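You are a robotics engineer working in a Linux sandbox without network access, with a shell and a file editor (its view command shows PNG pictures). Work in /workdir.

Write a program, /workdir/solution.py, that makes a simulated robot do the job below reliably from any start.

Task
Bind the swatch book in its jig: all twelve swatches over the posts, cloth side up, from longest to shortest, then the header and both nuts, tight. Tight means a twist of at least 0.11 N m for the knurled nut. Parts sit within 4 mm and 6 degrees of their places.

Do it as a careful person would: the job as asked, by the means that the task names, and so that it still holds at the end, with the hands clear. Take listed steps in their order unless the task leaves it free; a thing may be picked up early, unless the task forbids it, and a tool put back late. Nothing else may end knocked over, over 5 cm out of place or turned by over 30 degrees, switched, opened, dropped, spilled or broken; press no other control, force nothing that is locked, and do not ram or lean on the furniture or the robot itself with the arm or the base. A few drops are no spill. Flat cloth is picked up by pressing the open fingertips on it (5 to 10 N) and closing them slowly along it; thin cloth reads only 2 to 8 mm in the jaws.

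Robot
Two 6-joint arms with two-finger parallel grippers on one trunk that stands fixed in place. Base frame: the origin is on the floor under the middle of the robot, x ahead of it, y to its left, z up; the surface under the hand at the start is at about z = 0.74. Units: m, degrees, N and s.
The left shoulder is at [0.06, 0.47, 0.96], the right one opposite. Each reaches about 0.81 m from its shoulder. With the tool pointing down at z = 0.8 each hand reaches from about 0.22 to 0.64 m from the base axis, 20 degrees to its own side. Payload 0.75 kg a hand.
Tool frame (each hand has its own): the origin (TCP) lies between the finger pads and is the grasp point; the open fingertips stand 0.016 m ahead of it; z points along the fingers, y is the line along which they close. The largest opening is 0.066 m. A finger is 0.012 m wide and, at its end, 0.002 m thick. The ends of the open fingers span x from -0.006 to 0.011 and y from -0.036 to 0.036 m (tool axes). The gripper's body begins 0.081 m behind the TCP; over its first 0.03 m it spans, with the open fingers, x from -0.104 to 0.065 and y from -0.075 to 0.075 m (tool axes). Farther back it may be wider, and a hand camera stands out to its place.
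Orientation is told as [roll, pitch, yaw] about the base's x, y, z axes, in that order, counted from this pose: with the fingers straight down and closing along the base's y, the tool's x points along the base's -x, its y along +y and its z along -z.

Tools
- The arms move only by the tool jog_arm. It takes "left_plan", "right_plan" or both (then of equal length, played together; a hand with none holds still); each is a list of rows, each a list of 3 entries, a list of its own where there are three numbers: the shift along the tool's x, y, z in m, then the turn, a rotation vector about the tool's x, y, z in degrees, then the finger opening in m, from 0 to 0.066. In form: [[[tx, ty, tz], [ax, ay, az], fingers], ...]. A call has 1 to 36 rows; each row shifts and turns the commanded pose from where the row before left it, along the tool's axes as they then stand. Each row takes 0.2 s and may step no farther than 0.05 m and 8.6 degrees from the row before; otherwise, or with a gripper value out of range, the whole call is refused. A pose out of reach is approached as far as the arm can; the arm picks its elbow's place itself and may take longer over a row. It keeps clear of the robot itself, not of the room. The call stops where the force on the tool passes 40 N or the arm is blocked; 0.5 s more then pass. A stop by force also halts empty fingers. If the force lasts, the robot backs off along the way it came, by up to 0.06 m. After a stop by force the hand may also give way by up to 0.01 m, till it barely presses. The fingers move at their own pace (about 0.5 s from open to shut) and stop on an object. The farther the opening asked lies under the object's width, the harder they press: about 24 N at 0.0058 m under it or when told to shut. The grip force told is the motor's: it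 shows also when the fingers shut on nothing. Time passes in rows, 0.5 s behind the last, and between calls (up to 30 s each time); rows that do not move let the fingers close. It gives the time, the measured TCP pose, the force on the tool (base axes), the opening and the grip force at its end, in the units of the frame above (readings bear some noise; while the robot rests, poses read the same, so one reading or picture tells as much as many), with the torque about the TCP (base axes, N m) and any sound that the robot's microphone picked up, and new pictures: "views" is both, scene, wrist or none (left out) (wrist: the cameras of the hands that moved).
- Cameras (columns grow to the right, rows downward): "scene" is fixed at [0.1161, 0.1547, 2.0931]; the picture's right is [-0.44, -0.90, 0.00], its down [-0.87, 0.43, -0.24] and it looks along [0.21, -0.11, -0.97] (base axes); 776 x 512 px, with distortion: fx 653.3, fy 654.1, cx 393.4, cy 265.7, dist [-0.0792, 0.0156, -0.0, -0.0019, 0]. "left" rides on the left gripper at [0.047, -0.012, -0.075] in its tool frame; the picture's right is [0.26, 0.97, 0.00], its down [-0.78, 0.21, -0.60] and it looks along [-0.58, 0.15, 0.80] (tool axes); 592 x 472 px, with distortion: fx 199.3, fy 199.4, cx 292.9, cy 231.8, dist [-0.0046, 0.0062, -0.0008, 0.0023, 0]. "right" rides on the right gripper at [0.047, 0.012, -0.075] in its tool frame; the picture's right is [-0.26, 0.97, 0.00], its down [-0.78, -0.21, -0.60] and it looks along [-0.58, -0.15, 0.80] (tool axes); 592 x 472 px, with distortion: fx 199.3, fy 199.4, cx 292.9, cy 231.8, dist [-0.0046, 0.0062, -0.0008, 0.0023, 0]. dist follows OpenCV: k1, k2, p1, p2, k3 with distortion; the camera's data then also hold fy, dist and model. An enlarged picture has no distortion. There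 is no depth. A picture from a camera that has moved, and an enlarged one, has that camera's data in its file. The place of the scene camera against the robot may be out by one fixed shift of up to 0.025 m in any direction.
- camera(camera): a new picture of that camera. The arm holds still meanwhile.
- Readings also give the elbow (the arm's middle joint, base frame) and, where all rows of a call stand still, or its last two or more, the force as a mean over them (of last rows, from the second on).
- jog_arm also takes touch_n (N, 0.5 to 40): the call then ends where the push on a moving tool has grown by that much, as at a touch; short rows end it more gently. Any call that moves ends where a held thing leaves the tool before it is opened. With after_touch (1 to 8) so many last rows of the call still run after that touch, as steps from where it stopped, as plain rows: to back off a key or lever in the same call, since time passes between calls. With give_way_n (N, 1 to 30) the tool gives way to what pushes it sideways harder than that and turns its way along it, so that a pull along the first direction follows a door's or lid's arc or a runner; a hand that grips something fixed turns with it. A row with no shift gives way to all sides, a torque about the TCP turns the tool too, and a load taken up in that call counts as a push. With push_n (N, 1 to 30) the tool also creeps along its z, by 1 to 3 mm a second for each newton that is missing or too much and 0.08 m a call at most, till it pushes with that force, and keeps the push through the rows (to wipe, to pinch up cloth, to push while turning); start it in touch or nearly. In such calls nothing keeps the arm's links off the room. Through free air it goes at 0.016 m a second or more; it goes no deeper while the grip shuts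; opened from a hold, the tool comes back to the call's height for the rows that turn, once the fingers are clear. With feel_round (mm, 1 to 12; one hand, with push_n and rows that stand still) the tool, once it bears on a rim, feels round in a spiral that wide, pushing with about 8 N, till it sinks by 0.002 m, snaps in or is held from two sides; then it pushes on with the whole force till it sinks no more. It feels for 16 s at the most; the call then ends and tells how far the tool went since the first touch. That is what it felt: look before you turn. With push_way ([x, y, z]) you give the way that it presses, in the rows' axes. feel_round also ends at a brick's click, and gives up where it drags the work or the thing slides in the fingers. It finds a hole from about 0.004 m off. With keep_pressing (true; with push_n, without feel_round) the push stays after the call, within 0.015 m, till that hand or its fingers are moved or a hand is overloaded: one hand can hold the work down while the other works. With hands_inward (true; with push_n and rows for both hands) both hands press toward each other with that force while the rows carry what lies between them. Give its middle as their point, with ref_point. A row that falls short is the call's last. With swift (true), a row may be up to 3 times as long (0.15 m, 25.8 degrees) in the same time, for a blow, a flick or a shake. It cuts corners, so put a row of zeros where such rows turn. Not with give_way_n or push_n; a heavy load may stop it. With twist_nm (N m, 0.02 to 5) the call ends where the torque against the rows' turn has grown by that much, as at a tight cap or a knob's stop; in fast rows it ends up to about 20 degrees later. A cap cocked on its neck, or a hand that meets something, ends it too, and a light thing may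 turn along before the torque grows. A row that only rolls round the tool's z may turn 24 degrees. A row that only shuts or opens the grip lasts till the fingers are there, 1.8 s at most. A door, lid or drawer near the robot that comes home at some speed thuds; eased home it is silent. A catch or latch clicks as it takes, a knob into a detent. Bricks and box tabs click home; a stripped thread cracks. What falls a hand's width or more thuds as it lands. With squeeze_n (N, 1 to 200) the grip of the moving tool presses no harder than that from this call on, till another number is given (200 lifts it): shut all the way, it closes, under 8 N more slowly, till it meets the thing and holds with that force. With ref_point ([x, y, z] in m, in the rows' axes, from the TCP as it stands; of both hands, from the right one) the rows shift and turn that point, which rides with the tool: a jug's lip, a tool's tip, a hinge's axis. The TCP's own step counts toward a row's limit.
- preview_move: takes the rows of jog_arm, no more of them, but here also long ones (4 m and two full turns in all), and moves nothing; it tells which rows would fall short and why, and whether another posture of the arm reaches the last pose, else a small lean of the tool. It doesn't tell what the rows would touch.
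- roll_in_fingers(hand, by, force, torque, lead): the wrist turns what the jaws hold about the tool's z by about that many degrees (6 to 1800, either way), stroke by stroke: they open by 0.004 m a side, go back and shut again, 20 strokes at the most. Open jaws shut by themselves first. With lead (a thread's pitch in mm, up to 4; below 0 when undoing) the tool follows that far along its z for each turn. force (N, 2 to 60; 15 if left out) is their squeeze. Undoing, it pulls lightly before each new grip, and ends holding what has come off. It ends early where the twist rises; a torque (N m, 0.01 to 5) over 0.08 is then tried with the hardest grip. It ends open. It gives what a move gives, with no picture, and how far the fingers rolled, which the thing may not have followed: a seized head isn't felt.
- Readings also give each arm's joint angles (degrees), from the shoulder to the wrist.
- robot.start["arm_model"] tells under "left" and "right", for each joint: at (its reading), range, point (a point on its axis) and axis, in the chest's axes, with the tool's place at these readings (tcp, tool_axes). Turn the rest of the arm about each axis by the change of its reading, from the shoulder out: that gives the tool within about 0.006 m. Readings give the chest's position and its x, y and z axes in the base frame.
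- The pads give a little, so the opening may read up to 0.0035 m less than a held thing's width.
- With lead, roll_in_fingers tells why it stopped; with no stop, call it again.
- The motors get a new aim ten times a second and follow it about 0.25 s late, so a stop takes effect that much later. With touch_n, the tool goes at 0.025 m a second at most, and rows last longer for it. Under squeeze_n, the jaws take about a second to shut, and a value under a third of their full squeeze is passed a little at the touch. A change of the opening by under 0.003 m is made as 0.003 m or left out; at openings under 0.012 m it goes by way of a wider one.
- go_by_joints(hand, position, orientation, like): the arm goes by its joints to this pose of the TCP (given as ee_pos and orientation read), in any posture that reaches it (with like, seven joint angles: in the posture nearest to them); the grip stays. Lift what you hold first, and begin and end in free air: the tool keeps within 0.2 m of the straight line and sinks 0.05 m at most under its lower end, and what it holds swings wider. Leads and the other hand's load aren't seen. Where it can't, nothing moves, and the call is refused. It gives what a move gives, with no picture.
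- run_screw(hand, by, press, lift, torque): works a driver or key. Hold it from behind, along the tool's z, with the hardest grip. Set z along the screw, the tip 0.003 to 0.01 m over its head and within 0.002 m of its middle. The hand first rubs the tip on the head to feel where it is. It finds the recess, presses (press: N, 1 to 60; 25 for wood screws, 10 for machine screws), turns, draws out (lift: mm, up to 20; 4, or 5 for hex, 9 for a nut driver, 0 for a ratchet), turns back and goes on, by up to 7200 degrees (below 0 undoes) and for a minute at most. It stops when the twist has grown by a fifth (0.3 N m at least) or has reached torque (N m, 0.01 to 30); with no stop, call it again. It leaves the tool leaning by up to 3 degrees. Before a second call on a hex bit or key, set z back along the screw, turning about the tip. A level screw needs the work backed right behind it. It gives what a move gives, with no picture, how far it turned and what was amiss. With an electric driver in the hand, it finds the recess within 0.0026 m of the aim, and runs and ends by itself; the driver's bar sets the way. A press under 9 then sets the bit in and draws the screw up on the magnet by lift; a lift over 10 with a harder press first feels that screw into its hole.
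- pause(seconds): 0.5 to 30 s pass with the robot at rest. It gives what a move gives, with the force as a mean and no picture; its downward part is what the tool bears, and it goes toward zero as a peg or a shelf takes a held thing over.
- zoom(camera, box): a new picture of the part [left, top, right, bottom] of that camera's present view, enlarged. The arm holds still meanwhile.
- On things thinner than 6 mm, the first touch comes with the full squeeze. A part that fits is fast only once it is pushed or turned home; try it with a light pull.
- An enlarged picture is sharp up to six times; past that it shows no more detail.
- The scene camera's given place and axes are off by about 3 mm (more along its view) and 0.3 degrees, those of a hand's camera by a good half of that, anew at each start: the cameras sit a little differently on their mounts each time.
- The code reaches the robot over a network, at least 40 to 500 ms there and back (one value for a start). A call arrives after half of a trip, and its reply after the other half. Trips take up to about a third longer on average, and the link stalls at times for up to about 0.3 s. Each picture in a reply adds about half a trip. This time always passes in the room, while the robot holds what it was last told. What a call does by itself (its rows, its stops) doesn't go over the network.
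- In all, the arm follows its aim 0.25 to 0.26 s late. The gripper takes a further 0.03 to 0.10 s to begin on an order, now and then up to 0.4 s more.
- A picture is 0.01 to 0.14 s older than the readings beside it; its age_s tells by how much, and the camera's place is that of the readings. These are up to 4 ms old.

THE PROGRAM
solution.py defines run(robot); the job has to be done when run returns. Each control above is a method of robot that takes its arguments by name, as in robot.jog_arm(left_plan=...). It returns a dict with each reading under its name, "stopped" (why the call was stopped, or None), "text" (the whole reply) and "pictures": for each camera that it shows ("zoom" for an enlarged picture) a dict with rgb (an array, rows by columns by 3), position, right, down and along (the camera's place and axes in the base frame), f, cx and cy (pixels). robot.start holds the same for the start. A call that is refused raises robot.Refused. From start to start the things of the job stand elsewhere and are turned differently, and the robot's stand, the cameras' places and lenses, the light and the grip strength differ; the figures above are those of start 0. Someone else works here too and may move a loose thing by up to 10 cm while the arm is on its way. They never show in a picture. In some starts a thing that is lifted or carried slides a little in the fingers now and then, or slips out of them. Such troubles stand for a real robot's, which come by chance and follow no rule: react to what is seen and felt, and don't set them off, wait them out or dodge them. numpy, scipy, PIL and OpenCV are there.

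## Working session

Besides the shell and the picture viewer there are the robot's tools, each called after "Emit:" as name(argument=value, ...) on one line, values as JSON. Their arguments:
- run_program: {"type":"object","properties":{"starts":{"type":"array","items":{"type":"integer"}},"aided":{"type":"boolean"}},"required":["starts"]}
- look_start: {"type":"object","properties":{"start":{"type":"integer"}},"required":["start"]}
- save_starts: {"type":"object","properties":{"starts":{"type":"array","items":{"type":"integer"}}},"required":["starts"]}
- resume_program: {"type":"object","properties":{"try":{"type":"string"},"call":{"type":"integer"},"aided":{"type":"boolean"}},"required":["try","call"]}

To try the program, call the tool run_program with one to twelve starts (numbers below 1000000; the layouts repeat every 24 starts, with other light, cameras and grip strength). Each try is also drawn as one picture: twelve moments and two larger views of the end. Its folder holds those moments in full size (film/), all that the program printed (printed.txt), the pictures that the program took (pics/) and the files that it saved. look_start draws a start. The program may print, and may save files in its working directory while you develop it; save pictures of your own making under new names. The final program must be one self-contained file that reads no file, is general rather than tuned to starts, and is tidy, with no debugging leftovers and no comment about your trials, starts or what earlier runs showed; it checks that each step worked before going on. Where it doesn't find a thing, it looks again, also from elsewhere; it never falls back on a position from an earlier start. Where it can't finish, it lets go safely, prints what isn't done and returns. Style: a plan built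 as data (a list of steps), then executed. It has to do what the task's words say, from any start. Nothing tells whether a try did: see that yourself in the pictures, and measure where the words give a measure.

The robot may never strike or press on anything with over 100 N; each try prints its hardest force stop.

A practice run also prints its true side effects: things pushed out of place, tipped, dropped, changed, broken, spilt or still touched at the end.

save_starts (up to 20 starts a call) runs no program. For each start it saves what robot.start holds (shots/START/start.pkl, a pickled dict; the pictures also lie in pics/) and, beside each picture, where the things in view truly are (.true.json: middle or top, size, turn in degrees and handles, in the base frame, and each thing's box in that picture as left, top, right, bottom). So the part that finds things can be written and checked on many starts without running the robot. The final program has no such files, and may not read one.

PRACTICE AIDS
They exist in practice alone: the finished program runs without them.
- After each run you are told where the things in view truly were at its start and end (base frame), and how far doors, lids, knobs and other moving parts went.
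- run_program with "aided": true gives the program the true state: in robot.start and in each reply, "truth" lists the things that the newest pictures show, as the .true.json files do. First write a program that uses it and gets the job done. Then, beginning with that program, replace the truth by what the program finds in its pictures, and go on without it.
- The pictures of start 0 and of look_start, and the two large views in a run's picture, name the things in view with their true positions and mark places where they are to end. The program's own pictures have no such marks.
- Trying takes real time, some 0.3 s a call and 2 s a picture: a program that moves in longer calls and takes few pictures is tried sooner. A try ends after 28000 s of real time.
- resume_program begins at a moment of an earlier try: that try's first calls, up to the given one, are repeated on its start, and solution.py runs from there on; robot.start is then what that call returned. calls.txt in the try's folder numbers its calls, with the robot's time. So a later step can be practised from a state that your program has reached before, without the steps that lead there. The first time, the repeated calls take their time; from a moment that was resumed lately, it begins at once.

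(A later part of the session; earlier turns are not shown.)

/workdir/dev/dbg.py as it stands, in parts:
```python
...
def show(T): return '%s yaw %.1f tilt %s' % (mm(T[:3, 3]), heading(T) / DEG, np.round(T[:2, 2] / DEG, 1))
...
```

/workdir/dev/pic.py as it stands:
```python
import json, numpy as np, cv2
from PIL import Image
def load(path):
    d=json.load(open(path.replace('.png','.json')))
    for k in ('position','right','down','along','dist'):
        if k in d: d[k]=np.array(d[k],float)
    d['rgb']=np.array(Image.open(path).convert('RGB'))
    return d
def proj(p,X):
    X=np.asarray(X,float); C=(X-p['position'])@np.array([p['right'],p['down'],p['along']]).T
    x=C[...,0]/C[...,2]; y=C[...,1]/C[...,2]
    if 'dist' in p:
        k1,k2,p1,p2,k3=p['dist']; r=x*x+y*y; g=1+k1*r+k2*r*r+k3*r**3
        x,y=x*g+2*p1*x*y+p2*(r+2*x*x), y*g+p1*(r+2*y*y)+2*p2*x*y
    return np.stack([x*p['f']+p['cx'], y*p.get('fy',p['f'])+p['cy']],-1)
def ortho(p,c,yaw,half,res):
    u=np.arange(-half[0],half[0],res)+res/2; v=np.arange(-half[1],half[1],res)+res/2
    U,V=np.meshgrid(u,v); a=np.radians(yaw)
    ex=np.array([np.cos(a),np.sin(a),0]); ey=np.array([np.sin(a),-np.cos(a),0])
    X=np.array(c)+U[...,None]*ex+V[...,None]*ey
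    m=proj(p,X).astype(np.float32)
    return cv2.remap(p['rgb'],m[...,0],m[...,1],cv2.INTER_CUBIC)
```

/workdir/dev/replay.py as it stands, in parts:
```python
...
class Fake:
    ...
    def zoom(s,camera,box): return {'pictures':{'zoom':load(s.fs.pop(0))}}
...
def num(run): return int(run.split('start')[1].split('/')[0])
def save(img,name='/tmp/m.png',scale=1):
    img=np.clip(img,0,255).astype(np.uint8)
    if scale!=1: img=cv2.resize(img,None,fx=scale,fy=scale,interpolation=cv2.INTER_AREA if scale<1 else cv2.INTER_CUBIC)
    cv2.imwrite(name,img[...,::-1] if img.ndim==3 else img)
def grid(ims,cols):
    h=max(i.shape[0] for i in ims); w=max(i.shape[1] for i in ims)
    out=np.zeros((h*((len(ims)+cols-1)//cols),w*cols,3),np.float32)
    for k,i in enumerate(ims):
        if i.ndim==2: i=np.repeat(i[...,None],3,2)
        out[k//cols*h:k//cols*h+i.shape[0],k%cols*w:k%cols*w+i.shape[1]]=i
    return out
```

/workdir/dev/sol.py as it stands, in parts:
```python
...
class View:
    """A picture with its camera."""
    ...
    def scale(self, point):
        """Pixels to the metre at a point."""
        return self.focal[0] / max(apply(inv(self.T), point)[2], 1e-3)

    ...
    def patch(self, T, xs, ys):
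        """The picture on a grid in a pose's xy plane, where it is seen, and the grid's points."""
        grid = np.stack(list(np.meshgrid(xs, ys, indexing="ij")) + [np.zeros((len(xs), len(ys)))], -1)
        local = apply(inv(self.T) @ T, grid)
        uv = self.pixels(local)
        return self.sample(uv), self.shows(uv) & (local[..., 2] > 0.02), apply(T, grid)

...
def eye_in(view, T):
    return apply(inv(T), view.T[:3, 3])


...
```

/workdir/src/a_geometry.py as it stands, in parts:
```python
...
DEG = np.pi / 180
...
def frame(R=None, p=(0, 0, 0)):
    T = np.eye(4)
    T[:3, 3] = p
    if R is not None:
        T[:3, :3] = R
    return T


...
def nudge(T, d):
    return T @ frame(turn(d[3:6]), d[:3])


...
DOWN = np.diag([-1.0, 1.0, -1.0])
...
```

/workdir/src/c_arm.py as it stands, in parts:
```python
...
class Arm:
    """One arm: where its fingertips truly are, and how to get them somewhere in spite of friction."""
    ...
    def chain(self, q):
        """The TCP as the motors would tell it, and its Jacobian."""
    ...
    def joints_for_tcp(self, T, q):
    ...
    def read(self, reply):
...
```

View /tmp/m.png

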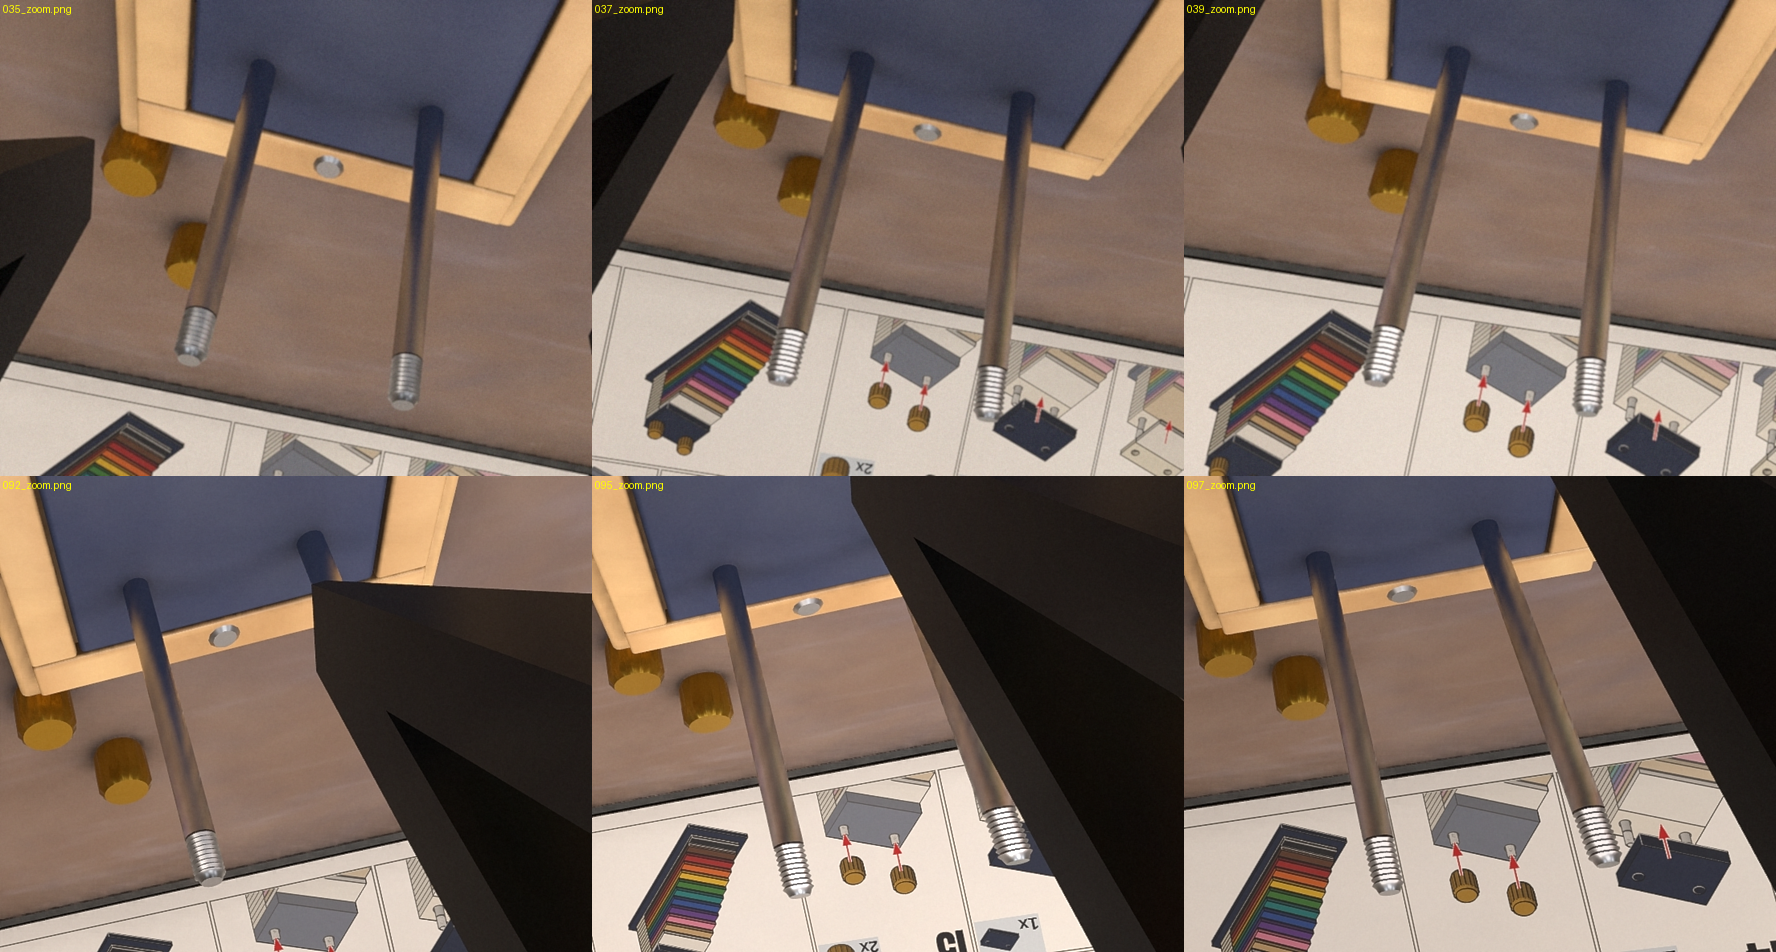

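```bash
cd /workdir; cat > dev/jl.py <<'E'
import sys; sys.path.insert(0,'/workdir/dev')
from replay import *
np.set_printoptions(precision=2, suppress=True, linewidth=220)
run=sys.argv[1]; a,b=int(sys.argv[2]),int(sys.argv[3]); s=num(run)
class R: start=pickle.load(open(f'/workdir/shots/{s}/start.pkl','rb'))
arms={h:Arm(R,h) for h in('left','right')}
for n,name,k,r in pickle.load(open(run+'/log.pkl','rb')):
    for h,arm in arms.items():
        if name=='go_by_joints' and k['hand']==h:
            arm.command=frame(Rotation.from_euler('xyz',k['orientation'],degrees=True).as_matrix()@DOWN,k['position']); arm.read(r)
        if h+'_plan' in k:
            for row in k[h+'_plan']: arm.command=nudge(arm.command,np.r_[row[0],np.array(row[1])*DEG])
            q0=arm.q; arm.read(r)
            try: qc=arm.joints_for_tcp(arm.command,arm.q)
            except Trouble: qc=arm.q*np.nan
            if a<=n<=b: print(n,h[0],len(k[h+'_plan']),'q',np.round(arm.q/DEG,1),'dq',(arm.q-q0)/DEG,'qc-q',(qc-arm.q)/DEG,'F',r[h+'_force'],r['stopped'] or '')
E
python3 dev/jl.py runs/012_start6 10 30 | cut -c1-200; python3 dev/jl.py runs/012_start6 74 102; python3 - <<'E'
import pickle
L=pickle.load(open('/workdir/runs/012_start6/log.pkl','rb'))
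print(L[87][3]['text'])
E
```

```text
10 l 16 q [17.4 19.6 88.3 -0.2 72.7 17.6] dq [-81.27  33.63 -41.47  -0.24   8.17   8.7 ] qc-q [-0.15 -0.18 -1.17  0.13  0.45 -0.11] F [-8.4, 3.2, -1.5] 
12 l 8 q [ 16.7  27.1  83.3  -0.3  67.6 -34.8] dq [ -0.72   7.49  -5.01  -0.08  -5.1  -52.43] qc-q [-0.07 -0.3  -0.8   0.08 -0.23 -0.19] F [-7.2, 1.9, 0.7] 
14 l 9 q [ 18.6  21.1  99.  -17.3  30.4  29.3] dq [  1.85  -5.98  15.73 -17.03 -37.19  64.1 ] qc-q [ 0.09 -1.88  0.   -0.11 -0.5  -0.11] F [10.9, -3.3, -1.2] 
16 l 7 q [ 16.9  14.6 103.5   6.7  66.8  37.3] dq [-1.65 -6.46  4.44 24.05 36.39  7.99] qc-q [-0.32 -1.2  -0.38  0.28  0.44 -0.17] F [9.6, -3.4, -2.6] 
18 l 16 q [ 22.4  13.7 109.1  28.9  45.  -77.3] dq [   5.45   -0.93    5.66   22.16  -21.78 -114.6 ] qc-q [ 0.04 -1.6  -0.13  0.37  0.29 -0.43] F [8.1, -2.5, -4.2] 
20 l 21 q [ 52.9  32.8  74.1   0.   71.4 110.9] dq [ 30.54  19.08 -35.   -28.88  26.4  188.2 ] qc-q [-0.1  -0.3  -0.8   0.24  0.04  0.03] F [-5.0, 7.0, -1.8] 
22 l 10 q [ 52.4  35.4  75.  -29.   52.4  64.9] dq [ -0.52   2.6    0.9  -29.02 -18.99 -45.98] qc-q [-0.09 -0.56  0.08 -0.32 -0.71 -0.16] F [-1.4, 0.4, 2.7] 
24 l 8 q [ 39.9  42.3  58.7   3.2  56.6 -12.8] dq [-12.49   6.97 -16.27  32.19   4.19 -77.7 ] qc-q [-0.14 -0.41 -0.86  0.61  0.28 -0.6 ] F [-10.3, 8.4, -0.2] 
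26 l 9 q [48.  44.1 54.  -8.3 74.6 57.5] dq [  8.12   1.72  -4.71 -11.53  17.98  70.31] qc-q [ 0.05 -0.62 -0.45 -0.24  0.02  0.22] F [-10.1, 11.6, -1.1] 
28 l 6 q [ 51.1  39.5  73.4 -24.2  51.4  61.4] dq [  3.08  -4.54  19.37 -15.86 -23.16   3.89] qc-q [ 0.12 -0.29  0.02 -0.33 -0.62  0.36] F [0.1, -1.3, 3.5] 
30 l 6 q [ 52.2  41.9  77.7 -27.   45.3  66.6] dq [ 1.09  2.37  4.28 -2.78 -6.13  5.22] qc-q [-0.06  0.08 -0.77 -0.03  0.12 -0.29] F [0.1, -1.4, 3.1] 
75 r 6 q [ 58.9  59.2  35.3 -24.4  74.6  62.6] dq [  3.1    8.13  -6.19 -12.7  -11.6   -2.8 ] qc-q [ 0.03 -0.45 -1.22 -0.28  0.26 -0.04] F [-3.5, -5.1, 1.0] 
77 r 6 q [ 59.5  63.3  35.1 -25.2  72.4  64.9] dq [ 0.62  4.14 -0.24 -0.8  -2.2   2.32] qc-q [ 0.09 -0.67 -0.64 -0.25 -0.55 -0.06] F [-8.8, -16.0, 0.8] 
79 r 9 q [ 60.   62.3  34.5 -15.7  78.4  61.2] dq [ 0.52 -1.02 -0.54  9.48  6.02 -3.68] qc-q [-0.04 -0.99  0.27 -0.35 -1.15  0.56] F [-9.3, -15.3, 1.5] 
81 r 6 q [ 58.3  57.1  36.2 -24.3  76.1  61.7] dq [-1.69 -5.23  1.64 -8.6  -2.35  0.5 ] qc-q [ 0.14 -0.38 -0.65 -0.36 -0.04  0.15] F [-3.5, -6.5, 1.3] 
82 r 4 q [ 61.5  51.6  47.7 -25.3  72.6  66.2] dq [ 3.15 -5.46 11.47 -1.   -3.53  4.5 ] qc-q [ 0.16 -2.34 -0.15 -0.53 -0.05  0.14] F [10.6, 18.7, -1.6] 
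83 r 4 q [ 58.9  56.7  34.3 -24.4  79.1  60.6] dq [ -2.55   5.04 -13.38   0.85   6.52  -5.65] qc-q [-0.19 -0.05 -1.98  0.17  0.59 -0.25] F [-9.9, -16.8, -1.1] 
84 r 1 q [ 58.8  57.   34.8 -24.2  77.8  61.4] dq [-0.16  0.31  0.56  0.24 -1.32  0.84] qc-q [-0.16  0.04 -1.1  -0.03  0.44 -0.27] F [1.0, 3.3, 3.1] 
85 r 1 q [ 58.8  57.   35.9 -24.3  76.8  61.5] dq [ 0.02 -0.01  1.06 -0.12 -0.95  0.1 ] qc-q [-0.06  0.2  -1.74 -0.25  0.92 -0.6 ] F [-0.7, -1.8, 1.8] 
86 r 1 q [ 58.8  57.6  35.1 -24.3  77.3  61.2] dq [ 0.    0.67 -0.78  0.02  0.43 -0.31] qc-q [-0.07 -0.3  -1.46 -0.33  0.25  0.08] F [-5.9, -10.7, 0.4] 
87 r 1 q [ 58.8  57.5  36.1 -24.4  76.2  62.1] dq [-0.03 -0.18  0.97 -0.11 -1.04  0.88] qc-q [-0.03 -2.09 -0.97 -0.3   0.43 -0.33] F [11.9, 19.7, -0.6] 
88 r 1 q [ 58.8  57.4  36.1 -24.5  75.8  62.2] dq [ 0.02 -0.03  0.01 -0.09 -0.39  0.12] qc-q [-0.05 -0.89  0.13 -0.36 -0.38 -0.01] F [2.8, 4.7, 2.8] 
89 r 4 q [ 61.2  51.3  47.  -25.4  72.8  66.2] dq [ 2.38 -6.09 10.93 -0.91 -3.03  3.99] qc-q [ 0.23 -1.9  -0.91 -0.39  0.3  -0.14] F [10.0, 18.2, -1.4] 
90 r 4 q [ 58.8  56.8  34.  -24.3  79.3  60.6] dq [ -2.31   5.48 -13.03   1.13   6.51  -5.61] qc-q [-0.11  0.28 -2.48  0.11  0.75 -0.54] F [-9.8, -16.4, -1.0] 
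91 r 1 q [ 58.8  57.4  34.  -24.3  78.3  60.9] dq [ 0.    0.61  0.06  0.03 -0.98  0.33] qc-q [-0.17 -0.05 -1.03  0.03  0.16 -0.06] F [-0.3, -1.0, 1.9] 
92 r 1 q [ 58.8  57.4  34.7 -24.3  77.7  61. ] dq [-0.04  0.02  0.63 -0.05 -0.63  0.08] qc-q [-0.17 -2.12 -0.8  -0.26  0.05  0.16] F [-1.0, -1.8, -4.5] 
93 r 1 q [ 58.8  57.2  35.4 -24.4  76.9  61.5] dq [-0.02 -0.21  0.72 -0.09 -0.75  0.54] qc-q [-0.03 -0.95 -0.76 -0.24  0.09 -0.04] F [1.1, 3.4, 0.0] 
94 r 1 q [ 58.8  57.2  35.5 -24.4  76.6  61.7] dq [-0.   -0.02  0.09 -0.03 -0.38  0.17] qc-q [-0.03 -0.84 -0.18 -0.27 -0.18  0.06] F [4.0, 6.7, 2.5] 
95 r 2 q [ 58.8  58.   36.8 -24.7  75.1  62.3] dq [-0.01  0.76  1.34 -0.26 -1.44  0.61] qc-q [-0.02 -0.34 -0.26 -0.16 -0.01 -0.03] F [1.1, 1.0, 2.9] 
96 r 4 q [ 61.3  52.   45.6 -25.4  73.6  65.8] dq [ 2.57 -6.    8.81 -0.68 -1.5   3.52] qc-q [ 0.09 -2.64  0.6  -0.38 -0.72  0.28] F [10.5, 18.4, -1.5] 
97 r 4 q [ 58.6  56.5  34.4 -24.1  78.5  60.6] dq [ -2.72   4.57 -11.23   1.28   4.92  -5.24] qc-q [-0.01  0.09 -2.22 -0.05  0.92 -0.35] F [-9.8, -15.6, -2.0] 
98 r 1 q [ 58.7  57.4  34.4 -24.1  78.2  61. ] dq [ 0.09  0.82  0.01 -0.02 -0.32  0.4 ] qc-q [ 0.27 -0.28 -1.29 -0.43  0.1   0.08] F [-6.5, -11.5, 0.9] 
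99 r 1 q [ 58.9  57.2  35.6 -24.5  77.2  61.9] dq [ 0.14 -0.2   1.19 -0.39 -1.    0.9 ] qc-q [ 0.17 -1.17 -1.23 -0.14  0.41 -0.55] F [8.5, 12.8, 1.2] 
100 r 1 q [ 58.8  57.1  35.8 -24.3  76.5  61.4] dq [-0.01 -0.03  0.22  0.23 -0.7  -0.51] qc-q [-0.1  -1.06 -1.66 -0.12  0.55 -0.31] F [8.9, 15.7, 0.7] 
101 r 1 q [ 58.7  57.1  36.5 -24.4  76.   61.8] dq [-0.1  -0.03  0.7  -0.15 -0.51  0.44] qc-q [-0.02  0.1  -1.23 -0.34  0.53 -0.1 ] F [0.9, 3.3, 3.1] 
102 r 1 q [ 58.7  57.4  37.6 -24.6  75.   62.4] dq [-0.01  0.26  1.07 -0.19 -1.01  0.58] qc-q [ 0.11  0.24 -1.35 -0.3   0.38 -0.18] F [1.5, 2.7, 3.6] 
time: 131.7
left_ee_pos: [0.0147, 0.2111, 0.9392]
left_orientation: [-0.3, -3.2, -91.9]
left_force: [0.1, -1.3, -0.7]
left_ft_torque: [0.01, 0.0, 0.0]
left_gripper_width: 0.066
left_finger_force: 0.0
left_joint angles: [100.0, -15.0, 0.0, 129.9, -0.1, 62.0, 8.1]
left_elbow: [0.0639, 0.49, 1.265]
right_ee_pos: [0.4514, 0.0206, 0.8739]
right_orientation: [-3.1, -26.3, 1.1]
right_force: [2.8, 4.7, 2.8]
right_ft_torque: [-0.23, 0.06, -0.06]
right_gripper_width: 0.066
right_finger_force: 0.0
right_joint angles: [58.8, 57.5, 0.0, 36.1, -24.5, 75.8, 62.2]
right_elbow: [0.208, -0.2259, 1.0711]
right joints allow a turn about the tool's z of: [110.0, -230.0]
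chest position: [-0.0, 0.0, 0.9598]
chest axes: [[1.0, 0.0, 0.0], [0.0, 1.0, 0.0], [0.0, 0.0, 1.0]]
```

```bash
cd /workdir; cat > dev/jdata.py <<'E'
import sys; sys.path.insert(0,'/workdir/dev')
from replay import *
def jdata(run):
    s=num(run)
    class R: start=pickle.load(open(f'/workdir/shots/{s%24}/start.pkl','rb'))
    try: R.start=pickle.load(open(run+'/more.pkl','rb'))['start']
    except Exception: pass
    arms={h:Arm(R,h) for h in('left','right')}; out={'left':[],'right':[]}
    for n,name,k,r in pickle.load(open(run+'/log.pkl','rb')):
        for h,arm in arms.items():
            q0=arm.q
            if name=='go_by_joints' and k['hand']==h:
                arm.command=frame(Rotation.from_euler('xyz',k['orientation'],degrees=True).as_matrix()@DOWN,k['position'])
            elif h+'_plan' in k:
                for row in k[h+'_plan']: arm.command=nudge(arm.command,np.r_[row[0],np.array(row[1])*DEG])
            else: continue
            arm.read(r)
            try: qc=arm.joints_for_tcp(arm.command,arm.q)
            except Trouble: continue
            J=arm.chain(arm.q)[1]; tau=-J.T@np.r_[r[h+'_force'],r[h+'_ft_torque']]
            out[h].append(dict(n=n,q=arm.q,dq=arm.q-q0,lag=qc-arm.q,tau=tau,J=J,rows=len(k.get(h+'_plan',[])),R=arm.tcp[:3,:3]))
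    return out
if __name__=='__main__':
    D=jdata(sys.argv[1])
    for h,d in D.items():
        lag=np.array([x['lag'] for x in d])/DEG; tau=np.array([x['tau'] for x in d])
        for x,l,t in zip(d,lag,tau): print(x['n'],h[0],x['rows'],np.round(x['q'][[1,2,4]]/DEG),'dq',np.sign(np.round(x['dq']/DEG/.3)).astype(int),'lag',l,'tau',t)
E
python3 dev/jdata.py runs/012_start6 | awk 'NR<=26 || NR>46'
```

```text
1 l 0 [-14. 130.  65.] dq [ 1 -1  1  0 -1 -1] lag [ 0.3  -0.97  0.14 -0.02 -0.35  0.03] tau [ 0.04  0.15  2.1   0.04  1.13 -0.02]
10 l 16 [20. 88. 73.] dq [-1  1 -1 -1  1  1] lag [-0.15 -0.18 -1.17  0.13  0.45 -0.11] tau [ 0.22 -0.7  -2.82  0.07 -1.57  0.02]
12 l 8 [27. 83. 68.] dq [-1  1 -1  0 -1 -1] lag [-0.07 -0.3  -0.8   0.08 -0.23 -0.19] tau [-0.12 -0.36 -2.28  0.03 -1.7   0.01]
14 l 9 [21. 99. 30.] dq [ 1 -1  1 -1 -1  1] lag [ 0.09 -1.88  0.   -0.11 -0.5  -0.11] tau [-0.07 -0.16  2.98  0.11  1.56 -0.05]
16 l 7 [ 15. 103.  67.] dq [-1 -1  1  1  1  1] lag [-0.32 -1.2  -0.38  0.28  0.44 -0.17] tau [ 0.01 -0.05  3.1  -0.04  2.36  0.06]
18 l 16 [ 14. 109.  45.] dq [ 1 -1  1  1 -1 -1] lag [ 0.04 -1.6  -0.13  0.37  0.29 -0.43] tau [ 0.99 -1.04  1.84  0.09  1.77  0.04]
20 l 21 [33. 74. 71.] dq [ 1  1 -1 -1  1  1] lag [-0.1  -0.3  -0.8   0.24  0.04  0.03] tau [ 0.08 -1.37 -2.88  0.13 -1.62  0.04]
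22 l 10 [35. 75. 52.] dq [-1  1  1 -1 -1 -1] lag [-0.09 -0.56  0.08 -0.32 -0.71 -0.16] tau [-0.24  1.27  0.42 -0.05 -0.28 -0.08]
24 l 8 [42. 59. 57.] dq [-1  1 -1  1  1 -1] lag [-0.14 -0.41 -0.86  0.61  0.28 -0.6 ] tau [-0.25 -0.69 -3.06  0.11 -2.24  0.08]
26 l 9 [44. 54. 75.] dq [ 1  1 -1 -1  1  1] lag [ 0.05 -0.62 -0.45 -0.24  0.02  0.22] tau [ 0.52 -1.39 -3.79 -0.   -2.84  0.03]
28 l 6 [40. 73. 51.] dq [ 1 -1  1 -1 -1  1] lag [ 0.12 -0.29  0.02 -0.33 -0.62  0.36] tau [-0.32  1.88  1.26  0.03  0.12 -0.09]
30 l 6 [42. 78. 45.] dq [ 1  1  1 -1 -1  1] lag [-0.06  0.08 -0.77 -0.03  0.12 -0.29] tau [-0.41  1.68  1.14  0.03  0.14 -0.03]
32 l 8 [41. 77. 52.] dq [ 1 -1 -1  1  1 -1] lag [ 0.02 -0.13 -0.3  -0.22 -0.17  0.11] tau [-0.37  1.24  1.04 -0.05  0.22 -0.04]
34 l 6 [39. 71. 54.] dq [-1 -1 -1 -1  1  1] lag [ 0.08 -0.34  0.06 -0.31 -0.52  0.36] tau [ 0.19  2.28  1.58  0.28  0.17 -0.03]
35 l 4 [35. 78. 52.] dq [ 1 -1  1 -1 -1  1] lag [-0.06 -2.16 -0.04 -0.06 -0.38 -0.24] tau [-0.87 -0.62  2.74  0.02  2.11 -0.07]
36 l 4 [37. 71. 56.] dq [-1  1 -1  1  1 -1] lag [ 0.06 -0.44 -0.79 -0.12  0.06  0.06] tau [ 0.65 -0.95 -3.14 -0.18 -1.96  0.02]
37 l 1 [38. 71. 55.] dq [ 1  1  1 -1 -1  1] lag [ 0.22 -0.47  0.4  -0.51 -0.8   0.16] tau [ 0.06  2.08  1.41  0.15  0.13 -0.07]
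38 l 1 [38. 71. 54.] dq [ 0  1  1 -1 -1  1] lag [ 0.13 -0.54  0.31 -0.47 -0.57  0.14] tau [-0.2   1.69  1.14  0.04  0.06 -0.07]
39 l 1 [38. 72. 54.] dq [ 0  0  1 -1 -1  0] lag [ 0.1  -1.16  0.1  -0.34 -0.51  0.39] tau [-0.57  1.56  2.35  0.1   1.09 -0.07]
40 l 1 [38. 73. 53.] dq [ 0  1  1 -1 -1  1] lag [ 0.1  -0.28 -0.26 -0.22 -0.13  0.02] tau [ 0.28  1.2   0.17  0.17 -0.41  0.02]
41 l 1 [39. 73. 52.] dq [ 0  1  0 -1 -1  1] lag [ 0.1  -0.5  -0.33 -0.3  -0.56 -0.07] tau [ 0.32  0.46 -1.27 -0.14 -1.32 -0.04]
42 l 4 [35. 78. 52.] dq [ 1 -1  1 -1 -1  1] lag [ 0.05 -2.09 -0.1  -0.33 -0.19  0.06] tau [-0.15  0.14  3.28  0.33  2.27 -0.04]
43 l 4 [37. 71. 55.] dq [-1  1 -1  1  1 -1] lag [-0.09 -0.27 -1.25 -0.03  0.61 -0.35] tau [ 0.6  -0.92 -3.01 -0.2  -1.86  0.04]
44 l 1 [38. 71. 55.] dq [ 0  1  1 -1 -1  1] lag [-0.02 -0.31 -0.34 -0.21 -0.22 -0.3 ] tau [-0.45  2.06  1.34  0.04  0.14 -0.02]
45 l 1 [38. 72. 55.] dq [ 0  1  0 -1 -1  0] lag [-0.03 -0.57 -0.25 -0.14 -0.32 -0.37] tau [ 0.47  0.88 -0.7   0.   -0.87 -0.04]
46 l 1 [38. 72. 54.] dq [ 0  0  0  0 -1  1] lag [-0.01 -1.35  0.04 -0.12 -0.6  -0.06] tau [-0.33  1.33  2.15  0.19  1.03 -0.02]
75 r 6 [59. 35. 75.] dq [ 1  1 -1 -1 -1 -1] lag [ 0.03 -0.45 -1.22 -0.28  0.26 -0.04] tau [ 0.35 -0.2  -1.13 -0.11 -1.39 -0.  ]
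77 r 6 [63. 35. 72.] dq [ 1  1 -1 -1 -1  1] lag [ 0.09 -0.67 -0.64 -0.25 -0.55 -0.06] tau [ 1.91 -2.28 -4.01 -0.15 -3.79 -0.02]
79 r 9 [62. 35. 78.] dq [ 1 -1 -1  1  1 -1] lag [-0.04 -0.99  0.27 -0.35 -1.15  0.56] tau [ 0.77 -1.77 -3.76 -0.21 -3.7  -0.03]
81 r 6 [57. 36. 76.] dq [-1 -1  1 -1 -1  1] lag [ 0.14 -0.38 -0.65 -0.36 -0.04  0.15] tau [ 0.91  0.01 -1.2   0.05 -1.6   0.01]
82 r 4 [52. 48. 73.] dq [ 1 -1  1 -1 -1  1] lag [ 0.16 -2.34 -0.15 -0.53 -0.05  0.14] tau [-1.39  0.72  4.16  0.13  3.93 -0.04]
83 r 4 [57. 34. 79.] dq [-1  1 -1  1  1 -1] lag [-0.19 -0.05 -1.98  0.17  0.59 -0.25] tau [ 1.67 -1.83 -3.77  0.   -3.69 -0.04]
84 r 1 [57. 35. 78.] dq [-1  1  1  1 -1  1] lag [-0.16  0.04 -1.1  -0.03  0.44 -0.27] tau [-0.7   2.02  1.52  0.17  0.59 -0.01]
85 r 1 [57. 36. 77.] dq [ 0  0  1  0 -1  0] lag [-0.06  0.2  -1.74 -0.25  0.92 -0.6 ] tau [ 0.35  1.03  0.3   0.09 -0.26 -0.04]
86 r 1 [58. 35. 77.] dq [ 0  1 -1  0  1 -1] lag [-0.07 -0.3  -1.46 -0.33  0.25  0.08] tau [ 1.31 -0.84 -2.3   0.01 -2.46 -0.  ]
87 r 1 [57. 36. 76.] dq [ 0 -1  1  0 -1  1] lag [-0.03 -2.09 -0.97 -0.3   0.43 -0.33] tau [-1.8   1.41  4.14 -0.04  4.28  0.  ]
88 r 1 [57. 36. 76.] dq [ 0  0  0  0 -1  0] lag [-0.05 -0.89  0.13 -0.36 -0.38 -0.01] tau [-0.41  1.99  1.8   0.31  0.93  0.05]
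89 r 4 [51. 47. 73.] dq [ 1 -1  1 -1 -1  1] lag [ 0.23 -1.9  -0.91 -0.39  0.3  -0.14] tau [-1.62  0.66  3.97  0.11  3.83  0.  ]
90 r 4 [57. 34. 79.] dq [-1  1 -1  1  1 -1] lag [-0.11  0.28 -2.48  0.11  0.75 -0.54] tau [ 1.52 -1.74 -3.64  0.04 -3.57  0.01]
91 r 1 [57. 34. 78.] dq [ 0  1  0  0 -1  1] lag [-0.17 -0.05 -1.03  0.03  0.16 -0.06] tau [ 0.33  0.92  0.27  0.2  -0.35 -0.01]
92 r 1 [57. 35. 78.] dq [ 0  0  1  0 -1  0] lag [-0.17 -2.12 -0.8  -0.26  0.05  0.16] tau [ 0.13 -2.77 -1.71 -0.46 -0.34 -0.02]
93 r 1 [57. 35. 77.] dq [ 0 -1  1  0 -1  1] lag [-0.03 -0.95 -0.76 -0.24  0.09 -0.04] tau [-0.83  0.28  0.67 -0.11  0.72  0.04]
94 r 1 [57. 35. 77.] dq [ 0  0  0  0 -1  1] lag [-0.03 -0.84 -0.18 -0.27 -0.18  0.06] tau [-0.56  1.99  2.15  0.2   1.39 -0.01]
95 r 2 [58. 37. 75.] dq [ 0  1  1 -1 -1  1] lag [-0.02 -0.34 -0.26 -0.16 -0.01 -0.03] tau [ 0.22  1.74  1.07  0.22  0.15 -0.  ]
96 r 4 [52. 46. 74.] dq [ 1 -1  1 -1 -1  1] lag [ 0.09 -2.64  0.6  -0.38 -0.72  0.28] tau [-1.43  0.59  3.92  0.09  3.89  0.01]
97 r 4 [57. 34. 79.] dq [-1  1 -1  1  1 -1] lag [-0.01  0.09 -2.22 -0.05  0.92 -0.35] tau [ 1.21 -2.31 -3.88 -0.18 -3.46  0.03]
98 r 1 [57. 34. 78.] dq [ 0  1  0  0 -1  1] lag [ 0.27 -0.28 -1.29 -0.43  0.1   0.08] tau [ 1.41 -0.65 -2.39  0.03 -2.79 -0.03]
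99 r 1 [57. 36. 77.] dq [ 0 -1  1 -1 -1  1] lag [ 0.17 -1.17 -1.23 -0.14  0.41 -0.55] tau [-0.8   1.81  3.2   0.17  2.86  0.02]
100 r 1 [57. 36. 77.] dq [ 0  0  1  1 -1 -1] lag [-0.1  -1.06 -1.66 -0.12  0.55 -0.31] tau [-1.64  1.73  3.56  0.11  3.35 -0.02]
101 r 1 [57. 37. 76.] dq [ 0  0  1 -1 -1  1] lag [-0.02  0.1  -1.23 -0.34  0.53 -0.1 ] tau [-0.77  1.98  1.47 -0.    0.53 -0.  ]
102 r 1 [57. 38. 75.] dq [ 0  1  1 -1 -1  1] lag [ 0.11  0.24 -1.35 -0.3   0.38 -0.18] tau [-0.25  2.26  1.58  0.21  0.46  0.03]
103 r 20 [-15. 128.  68.] dq [ 1 -1  1  1 -1 -1] lag [ 0.03 -0.71 -0.21 -0.04  0.19 -0.3 ] tau [-0.04  0.3   2.53  0.12  1.69  0.04]
```

```bash
cd /workdir; cat > /tmp/t5.py <<'E'
import sys; sys.path.insert(0,'/workdir/dev')
from replay import *
run='/workdir/runs/012_start6'; M=pickle.load(open(run+'/more.pkl','rb')); P=M['posts']; print(show(P))
fs=sorted(glob.glob(run+'/pics/*zoom.png'))[-6:]; ims=[]
for f,(n,T) in zip(fs,M['views']):
    v=View(load(f)); v.T=T; print(eye_in(v,P)*1000, v.scale(P[:3,3]))
    V=P@frame(np.array([[0,0,-1.],[0,-1,0],[-1,0,0]]))
    im=v.patch(V,np.arange(-.008,.09,.0002),np.arange(-.03,.03,.0002))[0]
    for z in (0,.01,.08,.081): im[int((z+.008)/.0002),::4]=(255,0,0)
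    for y in (-.02,.02): im[::4,int((y+.03)/.0002)]=(0,255,0)
    ims.append(im)
save(grid(ims,6))
E
python3 /tmp/t5.py
```

```text
[524.7  68.8 833. ] yaw -0.1 tilt [-0. -0.]
[-129.83   -9.05   72.45] 5440.007115269442
[-141.12  -10.4    31.03] 5250.523694343958
[-166.15  -11.15   44.32] 5289.450925834221
[-155.47  -29.5    74.58] 5317.885337296963
[-159.4   -25.19   32.68] 5241.436060516129
[-186.99  -22.11   45.73] 5287.750037549314
```

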